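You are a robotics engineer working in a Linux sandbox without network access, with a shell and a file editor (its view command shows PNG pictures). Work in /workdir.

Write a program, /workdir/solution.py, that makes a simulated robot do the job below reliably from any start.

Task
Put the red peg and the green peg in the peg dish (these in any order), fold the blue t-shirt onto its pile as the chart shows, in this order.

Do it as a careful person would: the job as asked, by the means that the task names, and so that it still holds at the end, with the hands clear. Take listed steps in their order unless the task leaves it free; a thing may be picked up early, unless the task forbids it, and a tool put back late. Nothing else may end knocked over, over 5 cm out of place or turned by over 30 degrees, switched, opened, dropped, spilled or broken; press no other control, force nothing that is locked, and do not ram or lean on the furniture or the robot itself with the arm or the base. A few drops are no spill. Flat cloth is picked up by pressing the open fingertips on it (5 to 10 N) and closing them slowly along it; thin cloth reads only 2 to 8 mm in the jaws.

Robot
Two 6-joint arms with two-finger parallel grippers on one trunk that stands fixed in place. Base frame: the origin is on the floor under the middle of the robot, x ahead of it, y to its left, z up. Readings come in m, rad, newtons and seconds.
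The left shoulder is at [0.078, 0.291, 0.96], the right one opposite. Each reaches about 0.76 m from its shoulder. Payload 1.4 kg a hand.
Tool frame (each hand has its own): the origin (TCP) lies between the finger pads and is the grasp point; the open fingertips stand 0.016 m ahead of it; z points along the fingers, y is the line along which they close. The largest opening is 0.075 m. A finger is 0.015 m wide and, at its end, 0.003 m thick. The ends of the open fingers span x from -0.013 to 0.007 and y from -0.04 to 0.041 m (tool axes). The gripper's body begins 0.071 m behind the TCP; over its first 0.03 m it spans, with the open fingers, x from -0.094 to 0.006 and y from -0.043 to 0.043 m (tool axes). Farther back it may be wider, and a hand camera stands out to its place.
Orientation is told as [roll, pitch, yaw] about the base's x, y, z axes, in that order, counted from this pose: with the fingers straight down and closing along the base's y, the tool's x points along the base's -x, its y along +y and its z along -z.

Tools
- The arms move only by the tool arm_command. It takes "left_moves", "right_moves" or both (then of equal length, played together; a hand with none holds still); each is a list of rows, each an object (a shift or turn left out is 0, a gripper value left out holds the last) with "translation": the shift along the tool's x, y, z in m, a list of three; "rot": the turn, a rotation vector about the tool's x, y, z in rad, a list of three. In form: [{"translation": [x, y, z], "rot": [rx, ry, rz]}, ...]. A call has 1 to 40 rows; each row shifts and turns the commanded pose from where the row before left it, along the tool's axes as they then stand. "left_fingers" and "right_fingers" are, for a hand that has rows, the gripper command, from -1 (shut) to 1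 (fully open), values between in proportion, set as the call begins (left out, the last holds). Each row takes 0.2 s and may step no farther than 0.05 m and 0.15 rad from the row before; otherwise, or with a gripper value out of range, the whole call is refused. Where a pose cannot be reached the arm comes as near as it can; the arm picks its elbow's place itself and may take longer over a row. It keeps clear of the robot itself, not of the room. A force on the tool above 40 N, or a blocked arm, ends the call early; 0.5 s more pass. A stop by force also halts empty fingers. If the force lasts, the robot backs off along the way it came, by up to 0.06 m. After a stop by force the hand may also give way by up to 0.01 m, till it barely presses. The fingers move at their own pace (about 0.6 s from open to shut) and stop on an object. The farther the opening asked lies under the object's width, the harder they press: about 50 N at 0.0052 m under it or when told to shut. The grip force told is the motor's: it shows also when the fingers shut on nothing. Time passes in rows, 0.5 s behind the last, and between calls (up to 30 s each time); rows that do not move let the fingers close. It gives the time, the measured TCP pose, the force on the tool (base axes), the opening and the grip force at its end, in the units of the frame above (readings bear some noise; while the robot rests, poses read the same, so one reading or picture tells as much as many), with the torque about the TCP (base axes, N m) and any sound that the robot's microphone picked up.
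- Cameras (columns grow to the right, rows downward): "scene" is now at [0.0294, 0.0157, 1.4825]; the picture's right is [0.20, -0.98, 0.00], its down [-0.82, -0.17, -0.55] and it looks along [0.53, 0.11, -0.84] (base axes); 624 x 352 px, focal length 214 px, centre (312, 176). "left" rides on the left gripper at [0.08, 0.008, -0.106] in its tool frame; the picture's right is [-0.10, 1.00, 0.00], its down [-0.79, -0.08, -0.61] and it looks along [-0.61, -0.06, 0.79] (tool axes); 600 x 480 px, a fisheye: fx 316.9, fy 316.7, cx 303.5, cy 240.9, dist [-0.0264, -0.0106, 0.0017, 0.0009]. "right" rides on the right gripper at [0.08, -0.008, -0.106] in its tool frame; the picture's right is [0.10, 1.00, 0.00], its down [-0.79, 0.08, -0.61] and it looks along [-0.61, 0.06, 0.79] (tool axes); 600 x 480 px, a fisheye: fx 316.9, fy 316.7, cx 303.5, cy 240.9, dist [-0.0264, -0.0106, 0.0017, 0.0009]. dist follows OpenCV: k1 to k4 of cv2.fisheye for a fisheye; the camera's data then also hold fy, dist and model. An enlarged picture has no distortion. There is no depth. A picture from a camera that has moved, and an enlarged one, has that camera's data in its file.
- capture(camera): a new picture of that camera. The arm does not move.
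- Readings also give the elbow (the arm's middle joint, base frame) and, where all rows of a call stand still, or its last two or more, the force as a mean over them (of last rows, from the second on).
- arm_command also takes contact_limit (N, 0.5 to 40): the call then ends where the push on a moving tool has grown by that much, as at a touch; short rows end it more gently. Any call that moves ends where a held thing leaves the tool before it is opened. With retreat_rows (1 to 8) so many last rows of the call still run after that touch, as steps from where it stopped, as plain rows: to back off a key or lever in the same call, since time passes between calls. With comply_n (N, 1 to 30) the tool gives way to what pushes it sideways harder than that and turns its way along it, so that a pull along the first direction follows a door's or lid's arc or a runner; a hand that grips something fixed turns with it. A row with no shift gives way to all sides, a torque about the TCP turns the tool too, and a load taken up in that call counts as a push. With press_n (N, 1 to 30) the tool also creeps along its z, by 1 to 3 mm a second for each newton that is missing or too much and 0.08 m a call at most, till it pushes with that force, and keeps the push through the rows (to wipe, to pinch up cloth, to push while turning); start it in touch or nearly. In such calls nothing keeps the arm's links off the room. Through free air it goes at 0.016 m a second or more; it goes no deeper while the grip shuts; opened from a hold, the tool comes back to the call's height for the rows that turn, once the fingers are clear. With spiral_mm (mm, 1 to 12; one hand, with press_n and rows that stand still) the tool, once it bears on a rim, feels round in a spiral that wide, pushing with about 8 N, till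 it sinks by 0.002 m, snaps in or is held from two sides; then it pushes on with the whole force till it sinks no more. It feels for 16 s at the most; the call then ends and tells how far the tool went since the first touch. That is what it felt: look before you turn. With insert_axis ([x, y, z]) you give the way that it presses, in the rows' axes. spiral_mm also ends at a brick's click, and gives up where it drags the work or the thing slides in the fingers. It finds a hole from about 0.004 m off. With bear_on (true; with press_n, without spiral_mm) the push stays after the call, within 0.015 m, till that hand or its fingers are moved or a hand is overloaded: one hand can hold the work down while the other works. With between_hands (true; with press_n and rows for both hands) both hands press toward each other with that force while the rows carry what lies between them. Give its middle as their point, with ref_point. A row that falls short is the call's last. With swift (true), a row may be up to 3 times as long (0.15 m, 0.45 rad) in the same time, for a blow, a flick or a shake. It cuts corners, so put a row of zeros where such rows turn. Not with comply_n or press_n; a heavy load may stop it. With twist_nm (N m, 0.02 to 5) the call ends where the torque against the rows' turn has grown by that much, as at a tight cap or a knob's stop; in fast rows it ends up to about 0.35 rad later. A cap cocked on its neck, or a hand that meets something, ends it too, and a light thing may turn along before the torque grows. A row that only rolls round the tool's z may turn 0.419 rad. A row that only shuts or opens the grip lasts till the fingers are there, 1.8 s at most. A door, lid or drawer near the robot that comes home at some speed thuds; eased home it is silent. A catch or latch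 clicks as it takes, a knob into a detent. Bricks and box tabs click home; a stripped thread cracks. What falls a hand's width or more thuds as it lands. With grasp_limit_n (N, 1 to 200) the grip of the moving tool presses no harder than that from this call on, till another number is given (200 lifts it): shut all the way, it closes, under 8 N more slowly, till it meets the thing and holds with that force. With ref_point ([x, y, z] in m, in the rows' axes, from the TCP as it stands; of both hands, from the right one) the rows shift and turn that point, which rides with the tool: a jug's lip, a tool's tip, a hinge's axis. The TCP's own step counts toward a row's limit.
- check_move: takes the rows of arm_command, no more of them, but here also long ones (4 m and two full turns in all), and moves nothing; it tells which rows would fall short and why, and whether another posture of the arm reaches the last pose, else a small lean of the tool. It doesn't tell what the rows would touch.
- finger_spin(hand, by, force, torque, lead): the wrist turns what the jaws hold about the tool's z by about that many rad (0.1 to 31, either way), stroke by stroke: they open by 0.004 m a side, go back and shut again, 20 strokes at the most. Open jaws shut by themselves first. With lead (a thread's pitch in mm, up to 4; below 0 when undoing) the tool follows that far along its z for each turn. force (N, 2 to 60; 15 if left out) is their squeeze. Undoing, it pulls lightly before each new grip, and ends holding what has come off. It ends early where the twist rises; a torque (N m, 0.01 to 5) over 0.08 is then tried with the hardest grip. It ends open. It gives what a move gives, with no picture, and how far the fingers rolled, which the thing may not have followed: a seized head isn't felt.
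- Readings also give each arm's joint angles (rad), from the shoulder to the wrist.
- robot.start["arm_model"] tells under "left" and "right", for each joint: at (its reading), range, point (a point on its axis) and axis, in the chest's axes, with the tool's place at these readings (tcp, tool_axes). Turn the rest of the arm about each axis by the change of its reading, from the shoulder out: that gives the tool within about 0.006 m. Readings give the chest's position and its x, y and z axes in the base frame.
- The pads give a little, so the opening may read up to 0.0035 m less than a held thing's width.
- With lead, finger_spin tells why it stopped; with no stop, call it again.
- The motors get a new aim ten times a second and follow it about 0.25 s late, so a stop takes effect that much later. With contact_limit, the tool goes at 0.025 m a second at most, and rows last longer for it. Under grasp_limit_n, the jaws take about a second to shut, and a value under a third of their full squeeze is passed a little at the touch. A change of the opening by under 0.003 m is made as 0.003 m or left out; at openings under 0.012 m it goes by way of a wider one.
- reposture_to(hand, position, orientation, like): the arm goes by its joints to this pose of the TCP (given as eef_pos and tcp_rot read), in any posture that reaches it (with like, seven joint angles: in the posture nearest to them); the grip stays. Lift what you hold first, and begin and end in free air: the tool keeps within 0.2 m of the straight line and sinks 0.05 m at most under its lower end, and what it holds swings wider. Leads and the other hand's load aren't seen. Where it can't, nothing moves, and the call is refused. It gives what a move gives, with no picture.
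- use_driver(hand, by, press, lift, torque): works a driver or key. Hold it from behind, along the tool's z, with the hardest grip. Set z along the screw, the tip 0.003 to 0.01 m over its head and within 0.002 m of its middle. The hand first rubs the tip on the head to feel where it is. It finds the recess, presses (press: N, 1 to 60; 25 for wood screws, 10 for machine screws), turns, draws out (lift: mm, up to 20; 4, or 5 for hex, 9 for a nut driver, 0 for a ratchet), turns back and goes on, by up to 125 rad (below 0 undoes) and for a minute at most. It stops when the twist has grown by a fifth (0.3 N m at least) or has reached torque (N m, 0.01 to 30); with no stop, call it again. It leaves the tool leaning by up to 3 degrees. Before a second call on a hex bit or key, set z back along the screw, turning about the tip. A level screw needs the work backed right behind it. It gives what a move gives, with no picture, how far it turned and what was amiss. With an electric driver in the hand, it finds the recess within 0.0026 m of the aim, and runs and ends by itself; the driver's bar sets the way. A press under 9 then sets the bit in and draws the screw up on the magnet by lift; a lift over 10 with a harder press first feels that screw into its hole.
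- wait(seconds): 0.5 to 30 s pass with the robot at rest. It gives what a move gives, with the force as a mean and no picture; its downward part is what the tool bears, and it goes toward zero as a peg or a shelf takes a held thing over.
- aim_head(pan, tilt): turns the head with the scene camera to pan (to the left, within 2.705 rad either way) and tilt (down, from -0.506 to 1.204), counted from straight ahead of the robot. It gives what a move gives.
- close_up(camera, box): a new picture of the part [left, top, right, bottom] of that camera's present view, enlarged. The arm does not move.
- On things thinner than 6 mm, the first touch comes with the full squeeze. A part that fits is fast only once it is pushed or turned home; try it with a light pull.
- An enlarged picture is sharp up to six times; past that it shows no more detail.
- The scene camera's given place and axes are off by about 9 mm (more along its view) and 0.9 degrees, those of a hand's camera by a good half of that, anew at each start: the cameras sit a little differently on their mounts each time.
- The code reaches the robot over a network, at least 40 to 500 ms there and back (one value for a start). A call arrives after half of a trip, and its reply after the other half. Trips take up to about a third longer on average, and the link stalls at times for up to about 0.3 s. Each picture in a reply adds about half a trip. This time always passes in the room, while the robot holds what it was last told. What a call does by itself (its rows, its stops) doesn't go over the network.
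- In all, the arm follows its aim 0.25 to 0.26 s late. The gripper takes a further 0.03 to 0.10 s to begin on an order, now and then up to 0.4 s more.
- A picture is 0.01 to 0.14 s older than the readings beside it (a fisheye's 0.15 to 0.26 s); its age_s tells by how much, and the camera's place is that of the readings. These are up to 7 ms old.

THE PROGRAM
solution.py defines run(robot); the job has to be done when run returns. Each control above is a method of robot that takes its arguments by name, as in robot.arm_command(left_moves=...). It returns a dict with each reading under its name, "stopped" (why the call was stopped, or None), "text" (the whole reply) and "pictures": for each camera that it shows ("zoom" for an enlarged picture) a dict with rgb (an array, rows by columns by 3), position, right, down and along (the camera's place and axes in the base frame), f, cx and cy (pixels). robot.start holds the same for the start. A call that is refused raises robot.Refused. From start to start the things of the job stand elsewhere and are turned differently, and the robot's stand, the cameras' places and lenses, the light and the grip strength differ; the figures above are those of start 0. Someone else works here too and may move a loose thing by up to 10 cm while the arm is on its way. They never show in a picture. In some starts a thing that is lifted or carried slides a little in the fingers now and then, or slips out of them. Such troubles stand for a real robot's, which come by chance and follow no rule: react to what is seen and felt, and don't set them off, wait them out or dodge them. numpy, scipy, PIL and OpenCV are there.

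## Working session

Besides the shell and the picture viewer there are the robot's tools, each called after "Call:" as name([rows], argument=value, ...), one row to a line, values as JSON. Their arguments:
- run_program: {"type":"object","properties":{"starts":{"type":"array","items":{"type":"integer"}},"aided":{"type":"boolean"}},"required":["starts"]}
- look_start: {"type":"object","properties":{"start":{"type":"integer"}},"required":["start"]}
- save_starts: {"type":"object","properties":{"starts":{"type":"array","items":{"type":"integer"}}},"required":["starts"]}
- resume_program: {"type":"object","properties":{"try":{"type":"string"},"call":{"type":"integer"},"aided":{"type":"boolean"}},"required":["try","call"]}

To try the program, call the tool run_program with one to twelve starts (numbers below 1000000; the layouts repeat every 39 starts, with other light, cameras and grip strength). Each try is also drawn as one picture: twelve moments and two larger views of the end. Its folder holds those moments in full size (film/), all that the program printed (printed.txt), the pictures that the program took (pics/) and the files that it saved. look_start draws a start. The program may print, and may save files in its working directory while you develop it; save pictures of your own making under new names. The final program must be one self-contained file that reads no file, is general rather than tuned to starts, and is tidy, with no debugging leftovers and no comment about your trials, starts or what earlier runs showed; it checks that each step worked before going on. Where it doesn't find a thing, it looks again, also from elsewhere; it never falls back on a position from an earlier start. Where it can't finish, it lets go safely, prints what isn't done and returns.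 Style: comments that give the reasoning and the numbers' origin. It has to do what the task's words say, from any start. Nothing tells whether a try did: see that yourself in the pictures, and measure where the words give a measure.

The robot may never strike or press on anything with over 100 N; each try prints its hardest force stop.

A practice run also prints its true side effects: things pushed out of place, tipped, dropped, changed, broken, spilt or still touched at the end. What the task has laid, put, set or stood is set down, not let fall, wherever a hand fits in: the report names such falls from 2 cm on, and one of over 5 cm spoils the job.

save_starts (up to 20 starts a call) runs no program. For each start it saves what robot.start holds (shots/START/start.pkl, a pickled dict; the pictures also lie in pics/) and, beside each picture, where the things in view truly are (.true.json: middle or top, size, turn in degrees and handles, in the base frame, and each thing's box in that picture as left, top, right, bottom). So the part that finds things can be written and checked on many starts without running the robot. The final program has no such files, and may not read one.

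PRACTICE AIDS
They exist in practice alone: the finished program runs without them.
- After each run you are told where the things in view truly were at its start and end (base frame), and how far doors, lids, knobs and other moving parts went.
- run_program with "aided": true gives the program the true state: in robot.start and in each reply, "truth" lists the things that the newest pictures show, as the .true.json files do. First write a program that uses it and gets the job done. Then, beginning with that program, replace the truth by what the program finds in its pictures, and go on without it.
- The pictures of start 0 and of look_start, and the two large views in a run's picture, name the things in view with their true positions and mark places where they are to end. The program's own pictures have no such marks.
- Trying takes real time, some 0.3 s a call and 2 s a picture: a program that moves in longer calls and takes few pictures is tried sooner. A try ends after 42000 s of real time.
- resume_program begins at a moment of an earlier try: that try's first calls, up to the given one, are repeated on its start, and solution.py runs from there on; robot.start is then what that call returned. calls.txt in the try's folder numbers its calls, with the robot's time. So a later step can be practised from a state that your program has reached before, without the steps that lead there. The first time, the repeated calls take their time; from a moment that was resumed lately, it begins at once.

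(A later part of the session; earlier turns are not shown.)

```bash
cd /workdir; cat sim/cloth.py; cat sim/kern.src; cat sim/mkheap.py
```

```text
import numpy as np, cv2, os, sys
from scipy.spatial import Delaunay
sys.path.insert(0, os.path.dirname(__file__)); import jit
HM = 0.0135
K = jit.build(open(os.path.dirname(os.path.abspath(__file__)) + '/kern.src').read(), HMESH=HM)
PAT = dict(H=(0.155, 0.0), A=(0.155, 0.28), L=(0.18, 0.262), S=(0.225, 0.345), P=(0.14, 0.40), N=(0.055, 0.43))
def seg(P):
    out = []
    for a, b in zip(P[:-1], P[1:]):
        a, b = np.array(a), np.array(b); n = max(1, round(np.linalg.norm(b - a) / HM)); out += [a + (b - a) * k / n for k in range(n)]
    return out + [np.array(P[-1])]
def mesh():
    p = PAT; mir = lambda L: [q * [-1, 1] for q in L]
    s1, s2 = seg([p['H'], p['A'], p['L']]), seg([p['S'], p['P'], p['N']])
    seam = s1 + s2 + mir(s1) + mir(s2); UV = list(seam); T = []; lay = []; side = [0] * len(seam); H = []
    for k, dip in enumerate((0.05, 0.018)):
        a = np.linspace(0, np.pi, 13 if k == 0 else 10)[1:-1]
        neck = list(np.stack([p['N'][0] * np.cos(a), p['N'][1] - dip * np.sin(a)], 1)); cuff = seg([p['L'], p['S']])[1:-1]; hem = seg([np.array(p['H']) * [-1, 1], p['H']])[1:-1]
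        ring = np.array(s1 + cuff + s2 + neck + mir(s1 + cuff + s2)[::-1] + hem); r = (ring * 1000).astype('f')
        g = np.array([((i + 0.5 * (j % 2)) * HM, j * HM * 0.866) for i in range(-60, 60) for j in range(-60, 60)]); an = (0.0, np.pi / 2)[k]
        g = g @ np.array([[np.cos(an), np.sin(an)], [-np.sin(an), np.cos(an)]]) + [0, 0.2]
        g = [q for q in g if cv2.pointPolygonTest(r, tuple(q * 1000), True) > HM * 550]
        own = cuff + mir(cuff) + neck + hem + g; ids = np.r_[np.arange(len(seam)), len(UV) + np.arange(len(own))]; UV += own; side += [1 - 2 * k] * len(own)
        for it in range(6):
            Q = np.array(UV)[ids]; t = Delaunay(Q).simplices
            ar = (lambda u, w: u[:, 0] * w[:, 1] - u[:, 1] * w[:, 0])(Q[t[:, 1]] - Q[t[:, 0]], Q[t[:, 2]] - Q[t[:, 0]])
            t = t[np.array([cv2.pointPolygonTest(r, tuple(Q[u].mean(0) * 1000), True) > 0.5 for u in t]) & (abs(ar) > 1e-6)]
            if it < 5:
                S = np.zeros_like(Q); c = np.zeros(len(Q))
                for j in range(3): np.add.at(S, t[:, j], Q[t].mean(1)); np.add.at(c, t[:, j], 1)
                for j in range(len(Q) - len(g), len(Q)): UV[ids[j]] = S[j] / c[j]
        t = ids[t]; t = t if k == 0 else t[:, ::-1]; T += list(t); lay += [k] * len(t); D = {}
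        for u in t:
            for j in range(3): D[u[j], u[(j + 1) % 3]] = u[(j + 2) % 3]
        H += [(a, b, c, D[b, a]) for (a, b), c in D.items() if a < b and (b, a) in D]
    T = np.array(T, 'i'); E = np.unique(np.sort(np.r_[T[:, :2], T[:, 1:], T[:, ::2]], 1), axis=0)
    E = E[np.random.default_rng(0).permutation(len(E))]
    return np.array(UV), T, np.ascontiguousarray(E, 'i'), np.array(H, 'i'), np.array(side), np.array(lay)
UV, T, E, H, SIDE, LAY = mesh()
def clusters(P):
    def split(ix):
        if len(ix) <= 16: return [np.r_[ix, np.repeat(ix[:1], 16 - len(ix))]]
        o = ix[np.argsort(P[ix, np.argmax(np.ptp(P[ix], axis=0))], kind='stable')]; h = (len(ix) + 15) // 16 // 2 * 16
        return split(o[:h]) + split(o[h:])
    return np.concatenate(split(np.arange(len(P)))).astype('i')
_P = np.c_[UV, (SIDE > 0) * 0.1]; VC = clusters(_P); _c = clusters(np.c_[UV[E].mean(1), (SIDE[E].max(1) > 0) * 0.1]); EC = E[_c].copy()
EO = np.full((len(E), 2), -1, 'i'); _ix = {tuple(e): k for k, e in enumerate(E)}
for _t in T:
    for _j in range(3): _k = _ix[tuple(sorted((_t[_j], _t[(_j + 1) % 3])))]; EO[_k, int(EO[_k, 0] >= 0)] = _t[(_j + 2) % 3]
EO = EO[_c].copy()
KEY = {k + s: int(np.argmin(np.linalg.norm(UV - np.array(q) * [m, 1], axis=1))) for k, q in PAT.items() for s, m in (('1', -1), ('2', 1))}
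def v4(a): a = np.atleast_2d(a); o = np.zeros((len(a), 4), 'f'); o[:, :a.shape[1]] = a; return o
class Cloth:
    icm = 15.0; due = 0; loose = False; th = 0.0018; mu = 0.5; mut = 0.5; Lb = 0.011; yld = 0.35; air = 0.7; ks = 150.0; rho = 0.16
    def __init__(s, **kw):
        s.__dict__.update(kw); n = s.n = len(UV)
        s.x = v4(np.c_[UV, SIDE * s.th * 0.55]); s.v = np.zeros_like(s.x); s.xo = s.v.copy(); s.acc = s.v.copy()
        s.L0 = np.linalg.norm(UV[E[:, 0]] - UV[E[:, 1]], axis=1).astype('f'); s.rest = np.zeros(len(H), 'f')
        s.mass = s.rho * HM * HM * 0.866; s.cap = 120000
        s.P = np.zeros(len(VC) * 4, 'f'); s.Q = np.zeros(len(EC) * 8, 'f'); s.pb = np.full(96 * 16, 99, 'f'); s.qb = np.full(96 * 64, 99, 'f')
        s.ci = np.zeros(4 * s.cap, 'i'); s.cw = np.zeros((s.cap, 4), 'f'); s.cn = s.cw.copy(); s.boxes([((0.5, 0, 0.72), (3, 3, 0.04), 0)]); s.grips = {}; s.deep = np.zeros(s.cap, 'i'); s.uv = v4(np.c_[UV, SIDE]); s.vn = s.v.copy(); s.hk = np.zeros(1 << 19, 'i'); s.hv = np.zeros((1 << 19, 4), 'f'); s.tick = s.cnt = 0; s.mark = np.zeros(n, 'i'); s.G = s.v.copy()
    def boxes(s, B):
        r = 0.006
        s.box = np.array([q for c, z, a in B for q in ([*c, r + 0.001], [*(np.array(z) / 2 - r), 0], [np.cos(a), np.sin(a), 0, 0])], 'f'); s.push = np.zeros((len(B), 4), 'f')
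    def place(s, xy, ang, down=True, z=0.7425):
        m = -1 if down else 1; c, n = np.cos(ang - np.pi / 2), np.sin(ang - np.pi / 2)
        s.x[:, :2] = (UV * [m, 1] - [0, 0.215]) @ np.array([[c, n], [-n, c]]) + xy; s.x[:, 2] = z + m * SIDE * s.th * 0.55; s.v[:] = 0; s.rest[:] = 0
    def hits(s, xy):
        """(triangle, weights, z) of every layer over a point of the table, lowest first."""
        X = s.x[T][:, :, :3].astype(float); a, b, c = X[:, 0], X[:, 1], X[:, 2]; cr = lambda u, w: u[:, 0] * w[:, 1] - u[:, 1] * w[:, 0]
        A = cr(b - a, c - a); A = np.where(abs(A) < 1e-9, 1e-9, A); p = xy[:2] - a[:, :2]; wb = cr(p, c - a) / A; wc = cr(b - a, p) / A; wa = 1 - wb - wc
        return sorted([(k, np.array([wa[k], wb[k], wc[k]]), wa[k] * a[k, 2] + wb[k] * b[k, 2] + wc[k] * c[k, 2]) for k in np.flatnonzero((wa >= 0) & (wb >= 0) & (wc >= 0))], key=lambda h: h[2])
    def step(s, ai=None, aw=None, a0=None, a1=None):
        """10 ms"""
        if ai is None: ai = np.zeros(3, 'i'); aw = a0 = a1 = np.zeros((0, 4), 'f')
        kb = s.rho * 9.81 * s.Lb**3 * 1.155; dt = 0.01 / 12; al = 1 / (2 + s.mass / (s.ks * dt * dt))
        for k in range(3):
            s.due -= 1
            if s.due <= 0:
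                s.vmax = K.fastest(s.n, s.v); s.due = int(np.clip(0.9 / (s.vmax + 0.05), 1, 4)); s.tick += 1
                s.m = K.detect(s.x, s.v, len(T), T, len(VC) // 16, VC, len(EC) // 16, EC, s.th, s.due * 0.004, s.P, s.Q, s.pb, s.qb, s.ci, s.cw, s.cn, s.cap)
                if s.tick % (2 if s.cnt else 12) == 0: s.cnt = K.tangles(s.n, s.x, len(T), T, len(EC) // 16, EC, EO, s.Q, s.qb, s.mark, s.G)
                K.normals(s.n, s.x, len(T), T, s.vn); s.flips = K.sides(s.m, s.ci, s.cw, s.cn, s.x, s.uv, s.vn, s.hk, s.hv, s.tick, s.th, s.deep)
                if s.cnt and s.loose: s.m = K.drop(s.m, s.ci, s.cw, s.cn, s.mark, s.deep)
            K.forces(s.n, s.x, s.v, s.acc, len(H), H, s.rest, kb, s.yld, kb * 0.003, len(T), T, s.air, s.mass)
            if s.cnt: s.acc += s.G * s.icm
            K.substeps(4, dt, s.n, s.x, s.v, s.xo, s.acc, len(E), E, s.L0, al, s.m, s.ci, s.cw, s.cn, s.th, s.mu, len(aw), ai, aw, a0 + (a1 - a0) * np.float32(k / 3), a0 + (a1 - a0) * np.float32((k + 1) / 3), len(s.box) // 3, s.box, s.push, s.mut, s.deep)
    def settle(s, t):
        for _ in range(round(t * 100)): s.step()
    def carry(s, ids, way, times):
        """simple test drive: vertices ids follow the waypoints"""
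        ai = np.repeat(np.array(ids, 'i'), 3); aw = v4([[1, 0, 0, 1]] * len(ids)); p = s.x[ids].copy()
        for q, t in zip(way, times):
            q = v4(q); n = round(t * 100)
            for k in range(n): s.step(ai, aw, p + (q - p) * np.float32(k / n), p + (q - p) * np.float32((k + 1) / n))
            p = q
def _len(a: vec) -> float:
    return sqrt(dot(a, a))
def _clamp(a: float, lo: float, hi: float) -> float:
    return min(max(a, lo), hi)
def _bary(p: vec, a: vec, b: vec, c: vec) -> vec:
    ab = b - a; ac = c - a; ap = p - a
    d1 = dot(ab, ap); d2 = dot(ac, ap)
    if d1 <= 0 and d2 <= 0: return vec(1, 0, 0, 0)
    bp = p - b; d3 = dot(ab, bp); d4 = dot(ac, bp)
    if d3 >= 0 and d4 <= d3: return vec(0, 1, 0, 0)
    vc = d1 * d4 - d3 * d2
    if vc <= 0 and d1 >= 0 and d3 <= 0:
        v = d1 / (d1 - d3)
        return vec(1 - v, v, 0, 0)
    cp = p - c; d5 = dot(ab, cp); d6 = dot(ac, cp)
    if d6 >= 0 and d5 <= d6: return vec(0, 0, 1, 0)
    vb = d5 * d2 - d1 * d6
    if vb <= 0 and d2 >= 0 and d6 <= 0:
        v = d2 / (d2 - d6)
        return vec(1 - v, 0, v, 0)
    va = d3 * d6 - d5 * d4
    if va <= 0 and d4 - d3 >= 0 and d5 - d6 >= 0:
        v = (d4 - d3) / (d4 - d3 + d5 - d6)
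        return vec(0, 1 - v, v, 0)
    k = 1 / (va + vb + vc + 1e-30)
    return vec(va * k, vb * k, vc * k, 1)
def _near(bb: F, o: int, lo: vec, hi: vec) -> int:
    return (wl(bb, o) < hi.x) & (wl(bb, o + 16) < hi.y) & (wl(bb, o + 32) < hi.z) & (wl(bb, o + 48) > lo.x) & (wl(bb, o + 64) > lo.y) & (wl(bb, o + 80) > lo.z)
def _put(bb: F, g: int, lo: vec, hi: vec):
    o = (g >> 4) * 96 + (g & 15)
    bb[o] = lo.x; bb[o+16] = lo.y; bb[o+32] = lo.z; bb[o+48] = hi.x; bb[o+64] = hi.y; bb[o+80] = hi.z
def detect(x: V, v: V, nt: int, T: I, nv: int, VC: I, ne: int, EC: I, th: float, dt: float, P: F, Q: F, pb: F, qb: F, ci: I, cw: V, cn: V, cap: int) -> int:
    m = 0; m0 = th + 0.0007
    for g in range(nv):
        lo = vec(9, 9, 9); hi = -lo
        for l in range(16):
            i = VC[16*g+l]; o = g * 64 + l; p = x[i]
            P[o] = p.x; P[o+16] = p.y; P[o+32] = p.z; P[o+48] = i
            lo = min(lo, p); hi = max(hi, p)
        _put(pb, g, lo, hi)
    for g in range(ne):
        lo = vec(9, 9, 9); hi = -lo
        for l in range(16):
            a = EC[32*g+2*l]; b = EC[32*g+2*l+1]; o = g * 128 + l; p = x[a]; d = x[b] - p
            Q[o] = p.x; Q[o+16] = p.y; Q[o+32] = p.z; Q[o+48] = d.x; Q[o+64] = d.y; Q[o+80] = d.z; Q[o+96] = a; Q[o+112] = b
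            lo = min(lo, min(p, p + d)); hi = max(hi, max(p, p + d))
        _put(qb, g, lo, hi)
    for t in range(nt):
        a = T[3*t]; b = T[3*t+1]; c = T[3*t+2]
        xa = x[a]; xb = x[b]; xc = x[c]
        N = cross(xb - xa, xc - xa); N = N / (_len(N) + 1e-12)
        e1 = cross(xb - xa, N); e1 = e1 / (_len(e1) + 1e-12); e2 = cross(xc - xb, N); e2 = e2 / (_len(e2) + 1e-12); e3 = cross(xa - xc, N); e3 = e3 / (_len(e3) + 1e-12)
        vt = (v[a] + v[b] + v[c]) * 0.3333; sp = 0.5 * _len(vt); pad = m0 + 0.001 + 2.5 * sp * dt
        lo = min(min(xa, xb), xc) - pad; hi = max(max(xa, xb), xc) + pad
        for G in range((nv + 15) >> 4):
            gm = _near(pb, G * 96, lo, hi)
            while gm != 0:
                g = G * 16 + ctz(gm); gm = gm & (gm - 1); o = g * 64
                X = wl(P, o) - xa.x; Y = wl(P, o+16) - xa.y; Z = wl(P, o+32) - xa.z; J = wl(P, o+48); D = X * N.x + Y * N.y + Z * N.z
                k = (D * D < pad * pad) & (X * e1.x + Y * e1.y + Z * e1.z < pad) & (X * e3.x + Y * e3.y + Z * e3.z < pad) & (X * e2.x + Y * e2.y + Z * e2.z < pad + dot(xb - xa, e2)) & (J != a) & (J != b) & (J != c)
                while k != 0:
                    i = VC[16 * g + ctz(k)]; k = k & (k - 1); xp = x[i]
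                    w = _bary(xp, xa, xb, xc)
                    d = xp - xa * w.x - xb * w.y - xc * w.z; L = _len(d)
                    if L > m0 + (_len(v[i] - vt) + sp) * dt or m >= cap or L < 1e-7: continue
                    ci[4*m] = i; ci[4*m+1] = a; ci[4*m+2] = b; ci[4*m+3] = c
                    cw[m] = vec(1, -w.x, -w.y, -w.z); cn[m] = d / L; m += 1
    for e in range(ne * 16):
        a = EC[2*e]; b = EC[2*e+1]; xa = x[a]; d1 = x[b] - xa; A = dot(d1, d1); sp = 0.5 * _len(v[a]); pad = m0 + 0.001 + 2.5 * sp * dt
        lo = min(xa, x[b]) - pad; hi = max(xa, x[b]) + pad
        for G in range(e >> 8, (ne + 15) >> 4):
            gm = _near(qb, G * 96, lo, hi)
            while gm != 0:
                g = G * 16 + ctz(gm); gm = gm & (gm - 1); o = g * 128
                if g < e >> 4: continue
                X = xa.x - wl(Q, o); Y = xa.y - wl(Q, o+16); Z = xa.z - wl(Q, o+32); DX = wl(Q, o+48); DY = wl(Q, o+64); DZ = wl(Q, o+80); J = wl(Q, o+96); J2 = wl(Q, o+112)
                WB = DX * d1.x + DY * d1.y + DZ * d1.z; WC = DX * DX + DY * DY + DZ * DZ; WD = X * d1.x + Y * d1.y + Z * d1.z; WE = X * DX + Y * DY + Z * DZ; WN = WC * A - WB * WB
                WS = WB * WE - WC * WD; WT = WE * A - WB * WD
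                k = (WS > 0.0) & (WS < WN) & (WT > 0.0) & (WT < WN) & (WN > WC * (0.002 * A)) & (J != a) & (J != b) & (J2 != a) & (J2 != b) & ((X * X + Y * Y + Z * Z - pad * pad) * WN + WS * WD - WT * WE < 0.0)
                while k != 0:
                    f = 16 * g + ctz(k); k = k & (k - 1)
                    if f <= e: continue
                    c = EC[2*f]; h = EC[2*f+1]; d2 = x[h] - x[c]; r = xa - x[c]
                    Bb = dot(d1, d2); Cc = dot(d2, d2); Dd = dot(d1, r); Ee = dot(d2, r); den = 1 / (A * Cc - Bb * Bb)
                    s = _clamp((Bb * Ee - Cc * Dd) * den, 0.0001, 1.0); tt = (A * Ee - Bb * Dd) * den
                    d = r + d1 * s - d2 * tt; L = _len(d)
                    if L > m0 + (_len(v[a] + v[b] - v[c] - v[h]) * 0.5 + sp) * dt or m >= cap or L < 1e-7: continue
                    ci[4*m] = a; ci[4*m+1] = b; ci[4*m+2] = c; ci[4*m+3] = h
                    cw[m] = vec(1 - s, s, tt - 1, -tt); cn[m] = d / L; m += 1
    return m
def forces(n: int, x: V, v: V, acc: V, nh: int, H: I, rest: F, kb: float, yld: float, damp: float, nt: int, T: I, air: float, mass: float):
    for i in range(n): acc[i] = vec(0, 0, -9.81 * mass)
    for h in range(nh):
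        a = H[4*h]; b = H[4*h+1]; c = H[4*h+2]; d = H[4*h+3]
        e = x[b] - x[a]; p = x[c] - x[a]; q = x[d] - x[a]
        n1 = cross(e, p); n2 = cross(q, e); ee = dot(e, e); L = sqrt(ee)
        th = atan2(dot(cross(n1, n2), e) / L, dot(n1, n2))
        lim = 0.15 * HMESH * HMESH * HMESH * HMESH
        g1 = n1 * (-L / max(dot(n1, n1), lim)); g2 = n2 * (-L / max(dot(n2, n2), lim))
        s = dot(p, e) / ee; t = dot(q, e) / ee
        ga = g1 * (s - 1) + g2 * (t - 1); gb = g1 * (-s) - g2 * t
        r = _clamp(rest[h], th - 0.15, th + 0.15); rest[h] = r
        M = -kb * (th + yld * (th - r) / 0.15) - damp * (dot(ga, v[a]) + dot(gb, v[b]) + dot(g1, v[c]) + dot(g2, v[d]))
        acc[a] += ga * M; acc[b] += gb * M; acc[c] += g1 * M; acc[d] += g2 * M
    for k in range(nt):
        a = T[3*k]; b = T[3*k+1]; c = T[3*k+2]
        N = cross(x[b] - x[a], x[c] - x[a]); A = _len(N) + 1e-12; N = N / A
        u = dot(v[a] + v[b] + v[c], N) / 3
        f = N * (-air * A / 6 * u * (0.6 + abs(u)))
        acc[a] += f; acc[b] += f; acc[c] += f
    for i in range(n): acc[i] = acc[i] / mass
def substeps(ns: int, dt: float, n: int, x: V, v: V, xo: V, acc: V, ne: int, E: I, L0: F, al: float, m: int, ci: I, cw: V, cn: V, th: float, mu: float,
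             na: int, ai: I, aw: V, a0: V, a1: V, nb: int, box: V, push: V, mut: float, deep: I):
    for it in range(ns):
        for i in range(n):
            xo[i] = x[i]; x[i] += (v[i] + acc[i] * dt) * dt
        for e in range(ne):
            a = E[2*e]; b = E[2*e+1]; d = x[b] - x[a]
            d = d * ((1 - L0[e] / (_len(d) + 1e-9)) * al)
            x[a] += d; x[b] -= d
        f = (it + 1.0) / ns; nd = 0
        for k in range(na):
            a = ai[3*k]; b = ai[3*k+1]; c = ai[3*k+2]; w = aw[k]
            d = (a0[k] * (1 - f) + a1[k] * f - x[a] * w.x - x[b] * w.y - x[c] * w.z) * (w.w / dot(w, w))
            x[a] += d * w.x; x[b] += d * w.y; x[c] += d * w.z
        for k in range(m):
            a = ci[4*k]; b = ci[4*k+1]; c = ci[4*k+2]; g = ci[4*k+3]; w = cw[k]; N = cn[k]
            d = x[a] * w.x + x[b] * w.y + x[c] * w.z + x[g] * w.w
            pen = th - dot(d, N)
            if pen <= 0: continue
            if pen > 0.15 * th:
                deep[nd] = k; nd += 1
            d = d - (xo[a] * w.x + xo[b] * w.y + xo[c] * w.z + xo[g] * w.w)
            dn = dot(d, N)
            pen = min(pen, max(-dn, 0.0) + 0.1 * pen + max(pen - 0.3 * th, 0.0) * 0.6 + 0.00001)
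            d = d - N * dn
            d = (N * pen - d * min(1.0, mu * pen / (_len(d) + 1e-12))) / (dot(w, w) + w.w * w.w)
            x[a] += d * w.x; x[b] += d * w.y; x[c] += d * w.z; x[g] += d * w.w
        for k in range(nb):
            C = box[3*k]; S = box[3*k+1]; U = box[3*k+2]; W = vec(-U.y, U.x, 0)
            for i in range(n):
                r = x[i] - C
                if r.z > S.z + C.w: continue
                q = vec(dot(r, U), dot(r, W), r.z)
                d = q - min(max(q, -S), S); L = _len(d)
                if L >= C.w: continue
                if L < 1e-6:
                    N = vec(0, 0, 1); pen = 0.0002
                else:
                    N = (U * d.x + W * d.y + vec(0, 0, d.z)) / L; pen = min(C.w - L, 0.001)
                d = x[i] - xo[i]; d = d - N * dot(d, N)
                d = N * pen - d * min(1.0, mut * pen / (_len(d) + 1e-12))
                x[i] += d; push[k] -= d
        for z in range(2):
          for u2 in range(nd):
            k = deep[u2]
            a = ci[4*k]; b = ci[4*k+1]; c = ci[4*k+2]; g = ci[4*k+3]; w = cw[k]; N = cn[k]
            pen = 0.7 * th - dot(x[a] * w.x + x[b] * w.y + x[c] * w.z + x[g] * w.w, N)
            if pen <= 0: continue
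            d = N * (min(pen, 0.0005) / (dot(w, w) + w.w * w.w))
            x[a] += d * w.x; x[b] += d * w.y; x[c] += d * w.z; x[g] += d * w.w
        for i in range(n):
            u = (x[i] - xo[i]) / dt
            v[i] = u * min(0.9995, 3.0 / (_len(u) + 1e-9))
def raster(nt: int, T: I, s: V, col: V, W: int, Hh: int, zb: F, out: V, idb: I, base: int):
    for t in range(nt):
        ia = T[3*t]; ib = T[3*t+1]; ic = T[3*t+2]; a = s[ia]; b = s[ib]; c = s[ic]
        lo = min(min(a, b), c); hi = max(max(a, b), c)
        if lo.z < 0.005 or hi.x < 0 or hi.y < 0 or lo.x > W or lo.y > Hh: continue
        A = (b.x - a.x) * (c.y - a.y) - (b.y - a.y) * (c.x - a.x)
        if abs(A) < 1e-9: continue
        for y in range(int(max(lo.y, 0.0)), int(min(hi.y + 1, float(Hh)))):
            for x in range(int(max(lo.x, 0.0)), int(min(hi.x + 1, float(W)))):
                wb = ((x - a.x) * (c.y - a.y) - (y - a.y) * (c.x - a.x)) / A
                wc = ((b.x - a.x) * (y - a.y) - (b.y - a.y) * (x - a.x)) / A
                wa = 1 - wb - wc
                if wa < -1e-4 or wb < -1e-4 or wc < -1e-4: continue
                wa = wa / a.z; wb = wb / b.z; wc = wc / c.z; z = 1 / (wa + wb + wc)
                k = y * W + x
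                if z < zb[k]:
                    zb[k] = z; out[k] = (col[ia] * wa + col[ib] * wb + col[ic] * wc) * z; idb[k] = base + (1 if A > 0 else 0)
def tangles(n: int, x: V, nt: int, T: I, ne: int, E: I, EO: I, Q: F, qb: F, mark: I, G: V) -> int:
    cnt = 0
    for i in range(n):
        mark[i] = 0; G[i] = vec(0)
    for t in range(nt):
        a = T[3*t]; b = T[3*t+1]; c = T[3*t+2]; xa = x[a]; ab = x[b] - xa; ac = x[c] - xa
        N = cross(ab, ac); A = _len(N) + 1e-12; N = N / A; lo = min(min(xa, x[b]), x[c]); hi = max(max(xa, x[b]), x[c])
        for GG in range((ne + 15) >> 4):
          gm = _near(qb, GG * 96, lo, hi)
          while gm != 0:
            gi = GG * 16 + ctz(gm); gm = gm & (gm - 1); u = gi * 128
            D = (wl(Q, u) - xa.x) * N.x + (wl(Q, u+16) - xa.y) * N.y + (wl(Q, u+32) - xa.z) * N.z
            k = D * (D + wl(Q, u+48) * N.x + wl(Q, u+64) * N.y + wl(Q, u+80) * N.z) < 0.0
            while k != 0:
                e = gi * 16 + ctz(k); k = k & (k - 1); p = E[2*e]; r = E[2*e+1]
                d0 = dot(x[p] - xa, N); d1 = dot(x[r] - xa, N)
                if d0 * d1 >= 0 or p == a or p == b or p == c or r == a or r == b or r == c: continue
                s = d0 / (d0 - d1); ev = x[r] - x[p]; h = x[p] + ev * s - xa
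                wb = dot(cross(h, ac), N) / A; wc = dot(cross(ab, h), N) / A
                if wb < 0 or wc < 0 or wb + wc > 1: continue
                cnt += 1; mark[a] = 1; mark[b] = 1; mark[c] = 1; mark[p] = 1; mark[r] = 1
                g = vec(0)
                for z in range(2):
                    o = EO[2*e+z]
                    if o < 0: continue
                    M = cross(ev, x[o] - x[p]); Rr = cross(N, M); Rr = Rr / (_len(Rr) + 1e-12)
                    if dot(Rr, cross(M, ev)) < 0: Rr = -Rr
                    g += Rr - N * (dot(ev, Rr) / (d1 - d0))
                g = g / sqrt(dot(g, g) + 0.3)
                G[p] += g * (1 - s); G[r] += g * s; G[a] -= g * (1 - wb - wc); G[b] -= g * wb; G[c] -= g * wc
    return cnt
def drop(m: int, ci: I, cw: V, cn: V, mark: I, keep: I) -> int:
    o = 0
    for k in range(m):
        a = mark[ci[4*k]]; b = mark[ci[4*k+1]]; c = mark[ci[4*k+2]]; d = mark[ci[4*k+3]]
        if cw[k].y > 0: bad = a + b > 0 and c + d > 0
        else: bad = a > 0 and b + c + d > 0
        if bad and keep[k] == 0: continue
        for j in range(4): ci[4*o+j] = ci[4*k+j]
        cw[o] = cw[k]; cn[o] = cn[k]; o += 1
    return o

def sides(m: int, ci: I, cw: V, cn: V, x: V, uv: V, vn: V, hk: I, hv: V, tick: int, th: float, keep: I) -> int:
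    flips = 0
    for k in range(m):
        a = ci[4*k]; b = ci[4*k+1]; c = ci[4*k+2]; g = ci[4*k+3]; w = cw[k]; N = cn[k]
        key = ((a * 2053 + b) * 2063 + c) * 2069 + g; h = ((key * 1640531527) >> 13) & 524287
        ee = w.y > 0; keep[k] = 0
        if ee or (w.y < 0 and w.z < 0 and w.w < 0):
            ua = uv[a] * w.x + (uv[b] * w.y if ee else vec(0)); ub = ua - (uv[a] * w.x + uv[b] * w.y + uv[c] * w.z + uv[g] * w.w)
            na = vn[a] * w.x + (vn[b] * w.y if ee else vec(0)); nb = na - (vn[a] * w.x + vn[b] * w.y + vn[c] * w.z + vn[g] * w.w)
            du = ua - ub; o = hv[h]
            if ua.z * ub.z < -0.3 and du.x * du.x + du.y * du.y < 0.0005 and dot(na, nb) < -0.6 and abs(dot(na, N)) > 0.7:
                if dot(na, N) < 0:
                    N = -N; flips += 1
                keep[k] = 1
            elif hk[h] == key and o.w == tick - 1 and dot(o, N) < -0.6:
                N = -N; flips += 1
        cn[k] = N; hk[h] = key; hv[h] = vec(N.x, N.y, N.z, tick)
    return flips
def normals(n: int, x: V, nt: int, T: I, vn: V):
    for i in range(n): vn[i] = vec(0)
    for t in range(nt):
        a = T[3*t]; b = T[3*t+1]; c = T[3*t+2]; N = cross(x[b] - x[a], x[c] - x[a])
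        vn[a] += N; vn[b] += N; vn[c] += N
    for i in range(n): vn[i] = vn[i] / (_len(vn[i]) + 1e-12)

def fastest(n: int, v: V) -> float:
    m = 0.0
    for i in range(n): m = max(m, dot(v[i], v[i]))
    return sqrt(m)
import sys; sys.path.insert(0,'/workdir/sim')
from draw import *
ims=[]
for seed in range(4):
    rg=np.random.default_rng(seed); c=Cloth(Lb=0.009); c.place((0.45,0),rg.uniform(0,6)); k=rg.integers(len(UV))
    c.carry([k],[[.45,0,1.2],[.45,0,1.2],[.5,.03,1.0],[.42,.03,.9],[.45,-.03,.79]],[2.,.5,1,.6,.6]); c.settle(1.5)
    X=c.x[:,:3].astype(float); X[:,:2]-=X[:,:2].mean(0); np.save(f'/workdir/sim/heap{seed}.npy',X); print(np.ptp(X,axis=0),c.cnt); ims.append(quick(c))
cv2.imwrite('/workdir/view/a.png',np.hstack(ims))
```

```bash
cd /workdir; cat p/a_head.py p/b_kin.py p/c_plan.py
```

```text
"""Put two pegs in their dish, then fold a crumpled t-shirt onto its pile."""
import contextlib
import itertools

import cv2
import numpy as np
from scipy import ndimage, stats
from scipy.spatial.transform import Rotation

TABLE = 0.74                       # height of the table top, m
UP = np.array([0.0, 0.0, 1.0])
HANDS = ('left', 'right')
LEFT, RIGHT = 0, 1


class Trouble(Exception):
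    """A step that could not be done."""


def length(v):
    return np.sqrt(np.einsum('...i,...i', v, v))


def unit(v):
    return v / (length(v)[..., None] + 1e-12)


def heading(angle):
    return np.stack([np.cos(angle), np.sin(angle)], -1)


def bearing(v):
    return np.arctan2(v[..., 1], v[..., 0])


def across(v):
    """The level vector v turned a quarter to the left."""
    return np.stack([-v[..., 1], v[..., 0]], -1)


def wrap(angle, period=2 * np.pi):
    return (angle + period / 2) % period - period / 2


def at_height(xy, z):
    xy = np.asarray(xy)[..., :2]
    return np.concatenate([xy, np.broadcast_to(z, xy.shape[:-1])[..., None]], -1)


# ---------------------------------------------------------------- kinematics
# The lengths and ranges are those of robot.start["arm_model"], in closed form: a waist,
# three parallel pitch joints, a sideways lean and a roll whose axis misses the TCP.
SIDE = np.array([1.0, -1.0])
WAIST = np.array([[0.06, 0.3, 0.96], [0.06, -0.3, 0.96]])
SHOULDER, UPPER_ARM, FOREARM, WRIST, ELBOW_ZERO = 0.02, 0.264, 0.2523, 0.0739, 0.2401
WRIST_TO_TCP = np.array([0.044, 0.0, 0.1664])
# The ranges less 0.06 rad for corrections; the elbow also stays 0.3 rad short of straight.
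JOINT_MIN = np.array([-2.52, -1.47, ELBOW_ZERO + 0.3, -1.47, 0.1, -2.0])
JOINT_MAX = np.array([2.95, 2.0, 2.99, 1.47, 3.04, 2.0])
STIFFNESS = np.array([80.0, 80.0, 80.0, 10.0, 10.0, 10.0])    # N m/rad, torque over lag
DOWN = np.diag([-1.0, 1.0, -1.0])                              # tool axes at roll = pitch = yaw = 0
TIP = 0.016                                                    # fingertips ahead of the TCP
FULL_OPENING = 0.075
# Balls (x, y, z, radius in tool axes) that cover fingers, body, wrist and hand camera.
TOOL_BALLS = np.array(
    [[0, 0, 0, 0.014], [-0.008, 0, -0.025, 0.025], [-0.025, 0, -0.05, 0.035]]
    + [[x, y, -0.085, 0.022] for x in (-0.078, -0.044, -0.01) for y in (-0.028, 0.028)]
    + [[-0.044, 0, -0.125, 0.034], [-0.044, 0, -0.166, 0.038],
       [0.08, 0, -0.106, 0.018], [0.035, 0, -0.12, 0.018]])
FOREARM_BALLS = np.linspace(0, 1, 5)[:, None]
RADII = np.r_[TOOL_BALLS[:, 3], np.full(len(FOREARM_BALLS), 0.04)]


def forward(hand, q):
    """TCP, tool axes and ball centres for joint angles; hand may be an array of hands."""
    side = SIDE[hand][..., None]
    waist, shoulder, elbow, pitch, lean, roll = np.moveaxis(q, -1, 0)[..., None]
    out = at_height(heading(-(side * waist)[..., 0]), 0.0)

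    def link(angle):
        return np.sin(angle) * out + np.cos(angle) * UP

    pitch, lean, roll = shoulder + elbow + pitch, side * (lean - np.pi / 2), -side * roll
    first = WAIST[hand] + SHOULDER * out + UPPER_ARM * link(shoulder)
    forearm = FOREARM * link(shoulder + elbow - ELBOW_ZERO)
    ahead, aside, back = link(pitch), at_height(across(out), 0.0), link(pitch + np.pi / 2)
    z = np.cos(lean) * ahead + np.sin(lean) * aside
    y = np.cos(lean) * aside - np.sin(lean) * ahead
    axes = np.stack([np.cos(roll) * back + np.sin(roll) * y,
                     np.cos(roll) * y - np.sin(roll) * back, z], -1)
    tcp = first + forearm + WRIST * ahead + axes @ WRIST_TO_TCP
    balls = np.concatenate([tcp[..., None, :] + TOOL_BALLS[:, :3] @ np.swapaxes(axes, -1, -2),
                            first[..., None, :] + FOREARM_BALLS * forearm[..., None, :]], -2)
    return tcp, axes, balls


def inverse(hand, tcp, axes):
    """Joint angles for tool poses; a pose beyond reach gives a straight elbow."""
    side, wrist = SIDE[hand], tcp - axes @ WRIST_TO_TCP - WAIST[hand]
    azimuth, x, z = bearing(wrist), axes[..., 0], axes[..., 2]
    out = at_height(heading(azimuth), 0.0)
    pitch = wrap(np.arctan2(np.sum(z * out, -1), z[..., 2]) - 2.0) + 2.0
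    lean = np.arcsin(np.clip(np.sum(z * np.cross(UP, out), -1), -1, 1))
    back = np.cos(pitch)[..., None] * out - np.sin(pitch)[..., None] * UP
    roll = np.arctan2(np.sum(x * np.cross(z, back), -1), np.sum(x * back, -1))
    far = length(wrist[..., :2]) - SHOULDER - WRIST * np.sin(pitch)
    high = wrist[..., 2] - WRIST * np.cos(pitch)
    bend = np.arccos(np.clip((far ** 2 + high ** 2 - UPPER_ARM ** 2 - FOREARM ** 2)
                             / (2 * UPPER_ARM * FOREARM), -1, 1))
    shoulder = np.arctan2(far, high) - np.arctan2(FOREARM * np.sin(bend),
                                                  UPPER_ARM + FOREARM * np.cos(bend))
    elbow = bend + ELBOW_ZERO
    return np.stack([-side * azimuth, shoulder, elbow, pitch - shoulder - elbow,
                     np.pi / 2 + side * lean, -side * roll], -1)


def tool_axes(yaw, tilt):
    """Fingers down, closing across the direction yaw, their tips tilted toward it."""
    yaw, tilt = np.broadcast_arrays(yaw, tilt)
    toward = at_height(heading(yaw), 0.0)
    y = np.cross(UP, toward)
    z = np.sin(tilt)[..., None] * toward - np.cos(tilt)[..., None] * UP
    return np.stack([np.cross(y, z), y, z], -1)


def pressing(hand, q, force):
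    """The joint command that makes the soft arm at q push straight down with that force."""
    probes = forward(hand, q + 1e-4 * np.vstack([np.zeros(6), np.eye(6)]))[0][:, 2]
    return q - force * (probes[1:] - probes[0]) / 1e-4 / STIFFNESS


# ---------------------------------------------------------------- maps and motion planning
CELL = 0.002                                     # side of a map cell, m
MAP_ORIGIN, MAP_SHAPE = np.array([-0.1, -0.9]), (550, 900)     # rows along x, columns along y
MAP_POINTS = MAP_ORIGIN + CELL * np.stack(np.indices(MAP_SHAPE), -1)
# The trunk's shoulder plate, with the 0.017 m that the robot itself keeps from it.
PLATE = np.array([[-0.3, -0.427, 0.853], [0.174, 0.427, 0.912]])
MARGIN = 0.012                                   # covers the arms' lag and reading errors
BOTH = np.array([LEFT, RIGHT])


def sample(field, xy):
    cells = np.moveaxis((np.asarray(xy)[..., :2] - MAP_ORIGIN) / CELL, -1, 0)
    flat = ndimage.map_coordinates(field, cells.reshape(2, -1), float, order=1, mode='nearest')
    return flat.reshape(cells.shape[1:])


def distance_to(mask):
    """Distance of each map cell from a region, below zero inside it."""
    outside, inside = (cv2.distanceTransform(m.astype(np.uint8), cv2.DIST_L2, 5)
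                       for m in (mask == 0, mask != 0))
    return np.clip((outside - inside) * CELL, -1, 1)


def box_distance(excess):
    return length(np.maximum(excess, 0)) + np.minimum(excess.max(-1), 0)


class Room:
    """What the arms keep clear of: table, trunk, and named blocks that stand on the table."""

    def __init__(self):
        self.blocks = {}

    def put(self, name, mask, top):
        self.blocks[name] = (distance_to(mask), top)

    def clearance(self, balls):
        """Free space round each ball; the two finger balls may touch the table."""
        free = box_distance(np.abs(balls - PLATE.mean(0)) - np.ptp(PLATE, axis=0) / 2)
        free[..., 2:] = np.minimum(free[..., 2:], balls[..., 2:, 2] - TABLE)
        for field, top in self.blocks.values():
            excess = np.stack([sample(field, balls), balls[..., 2] - top], -1)
            free = np.minimum(free, box_distance(excess))
        return free - RADII


def arm_gaps(a, b):
    """Free space between each ball of one arm and each of the other."""
    square = (np.sum(a * a, -1)[..., :, None] + np.sum(b * b, -1)[..., None, :]
              - 2 * a @ np.swapaxes(b, -1, -2))
    return np.sqrt(np.maximum(square, 0)) - RADII[:, None] - RADII


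def refine(room, path, fixed, points, axes, pull, twist):
    """Bend a joint path (steps, hands, joints) toward wanted TCPs and axes (Gauss-Newton).

    pull and twist weigh the points and axes; what is marked fixed stays. The weights put
    joint ranges and clearance first, then the points, the axes and smoothness. Returns the
    path and its worst fault in metres: a point missed, or a ball far inside the margin.
    """
    steps = len(path)
    loose = np.repeat(~fixed.ravel(), 6)
    change = np.diff(np.eye(steps), axis=0)
    smooth = np.kron(0.03 ** 2 * change.T @ change, np.diag([1, 1, 1, 0.4, 0.4, 0.3] * 2))
    probes = 1e-4 * np.vstack([np.zeros(12), np.eye(12)]).reshape(13, 1, 2, 6)

    def errors(q):
        tcp, now, balls = forward(BOTH, q)
        gaps = arm_gaps(balls[..., 0, :, :], balls[..., 1, :, :])
        free = np.minimum(room.clearance(balls), np.stack([gaps.min(-1), gaps.min(-2)], -2))
        turn = (now - axes) * twist[..., None, None]
        return np.concatenate([pull[..., None] * (tcp - points), 2 * np.minimum(free - MARGIN, 0),
                               turn[..., 1], turn[..., 2],
                               2 * (q - np.clip(q, JOINT_MIN, JOINT_MAX))], -1)

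    def cost(q):
        return np.sum(errors(q) ** 2) + q.ravel() @ smooth @ q.ravel()

    worst, damping = cost(path), 1e-3
    for _ in range(30):
        error = errors(path + probes).reshape(13, steps, -1)
        slope = np.moveaxis(error[1:] - error[0], 0, 1) / 1e-4
        normal = smooth.copy()
        for k, block in enumerate(slope @ np.swapaxes(slope, 1, 2)):
            normal[12 * k:12 * k + 12, 12 * k:12 * k + 12] += block
        descent = -(slope @ error[0][..., None]).ravel() - smooth @ path.ravel()
        normal, before = normal[np.ix_(loose, loose)], worst
        for _ in range(7):
            trial = path.copy()
            trial.reshape(-1)[loose] += np.linalg.solve(normal + damping * np.eye(len(normal)),
                                                        descent[loose])
            if (value := cost(trial)) < worst:
                path, worst, damping = trial, value, damping / 4
                break
            damping = damping * 6 + 1e-5
        if before - worst < 0.003 * before:
            break
    path = np.where(fixed[..., None], path, np.clip(path, JOINT_MIN - 0.02, JOINT_MAX + 0.02))
    error = errors(path)
    fault = np.maximum(length(error[..., :3]) * (pull >= 1),
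                       -error[..., 3:3 + len(RADII)].min(-1) / 2)
    return path, np.max(fault * ~fixed)


def plan_transit(room, start, goals, height=TABLE + 0.13):
    """A path to joint goals {hand: q} that climbs steeply and crosses above the heap."""
    end = np.array([goals.get(hand, start[hand]) for hand in BOTH])
    share = 0.5 - 0.5 * np.cos(np.linspace(0, np.pi, 14))
    path = start + share[:, None, None] * (end - start)
    points, axes, _ = forward(BOTH, path)
    ramps = [points[k, :, 2] + 3 * length((points - points[k])[..., :2]) for k in (0, -1)]
    points[..., 2] = np.maximum(points[..., 2], np.minimum(height, np.minimum(*ramps)))
    fixed = np.tile([hand not in goals for hand in BOTH], (len(path), 1))
    fixed[[0, -1]] = True
    weights = np.ones(fixed.shape)
    return refine(room, path, fixed, points, axes, 0.2 * weights, 0.01 * weights)


def plan_carry(room, start, tracks, turns=None, twist=0.012):
    """A path on which TCPs follow {hand: points} and keep their axes, or take on {hand: axes}."""
    steps = 1 + len(next(iter(tracks.values())))
    path = np.tile(start, (steps, 1, 1))
    points, axes, _ = forward(BOTH, path)
    fixed = np.ones((steps, 2), bool)
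    for hand, track in tracks.items():
        points[1:, hand], fixed[1:, hand] = track, False
    for hand, end in (turns or {}).items():
        turn = Rotation.from_matrix(end @ axes[0, hand].T).as_rotvec()
        axes[:, hand] = Rotation.from_rotvec(np.linspace(0 * turn, turn, steps)).as_matrix() @ axes[0, hand]
    weights = np.ones(fixed.shape)
    return refine(room, path, fixed, points, axes, weights, twist * weights)


def grips(room, hand, point, closing, slack, max_tilt):
    """Poses with both fingertips level at a point, best first: their costs and joints.

    closing is the wanted direction of the jaws' travel, and slack how far it may be off.
    """
    off, flip, tilt = (a.ravel() for a in np.meshgrid(
        np.linspace(-1, 1, 15), (-0.5 * np.pi, 0.5 * np.pi), np.linspace(-1, 1, 13) * max_tilt))
    axes = tool_axes(closing + off * slack + flip, tilt)
    tcp = point - TIP * axes[..., 2] + 0.007 * np.abs(np.sin(tilt))[:, None] * UP
    q = inverse(hand, np.stack([tcp, tcp + 0.04 * UP]), axes)
    spare = np.minimum(q - JOINT_MIN, JOINT_MAX - q).min((0, 2))
    free = room.clearance(forward(hand, q[0])[2]).min(-1)
    cost = (0.5 * off ** 2 + 4 * tilt ** 2 + 0.05 * q[0, :, 5] ** 2
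            + 2 * np.maximum(0.15 - spare, 0) + 30 * np.maximum(2 * MARGIN - free, 0))
    order = [k for k in np.argsort(cost) if spare[k] > 0 and free[k] > MARGIN / 2]
    return cost[order], q[0, order]


def best_pair(left, right):
    """The cheapest two grips, one of each hand, that keep the arms apart: cost and joints."""
    if not (len(left[0]) and len(right[0])):
        return np.inf, None
    (cost_l, q_l), (cost_r, q_r) = ([a[::len(a) // 50 + 1] for a in g] for g in (left, right))
    gap = arm_gaps(forward(LEFT, q_l)[2][:, None], forward(RIGHT, q_r)[2]).min((-1, -2))
    cost = np.where(gap > MARGIN, cost_l[:, None] + cost_r + 20 * np.maximum(0.04 - gap, 0), np.inf)
    i, j = np.unravel_index(np.argmin(cost), cost.shape)
    return cost[i, j], {LEFT: q_l[i], RIGHT: q_r[j]}
```

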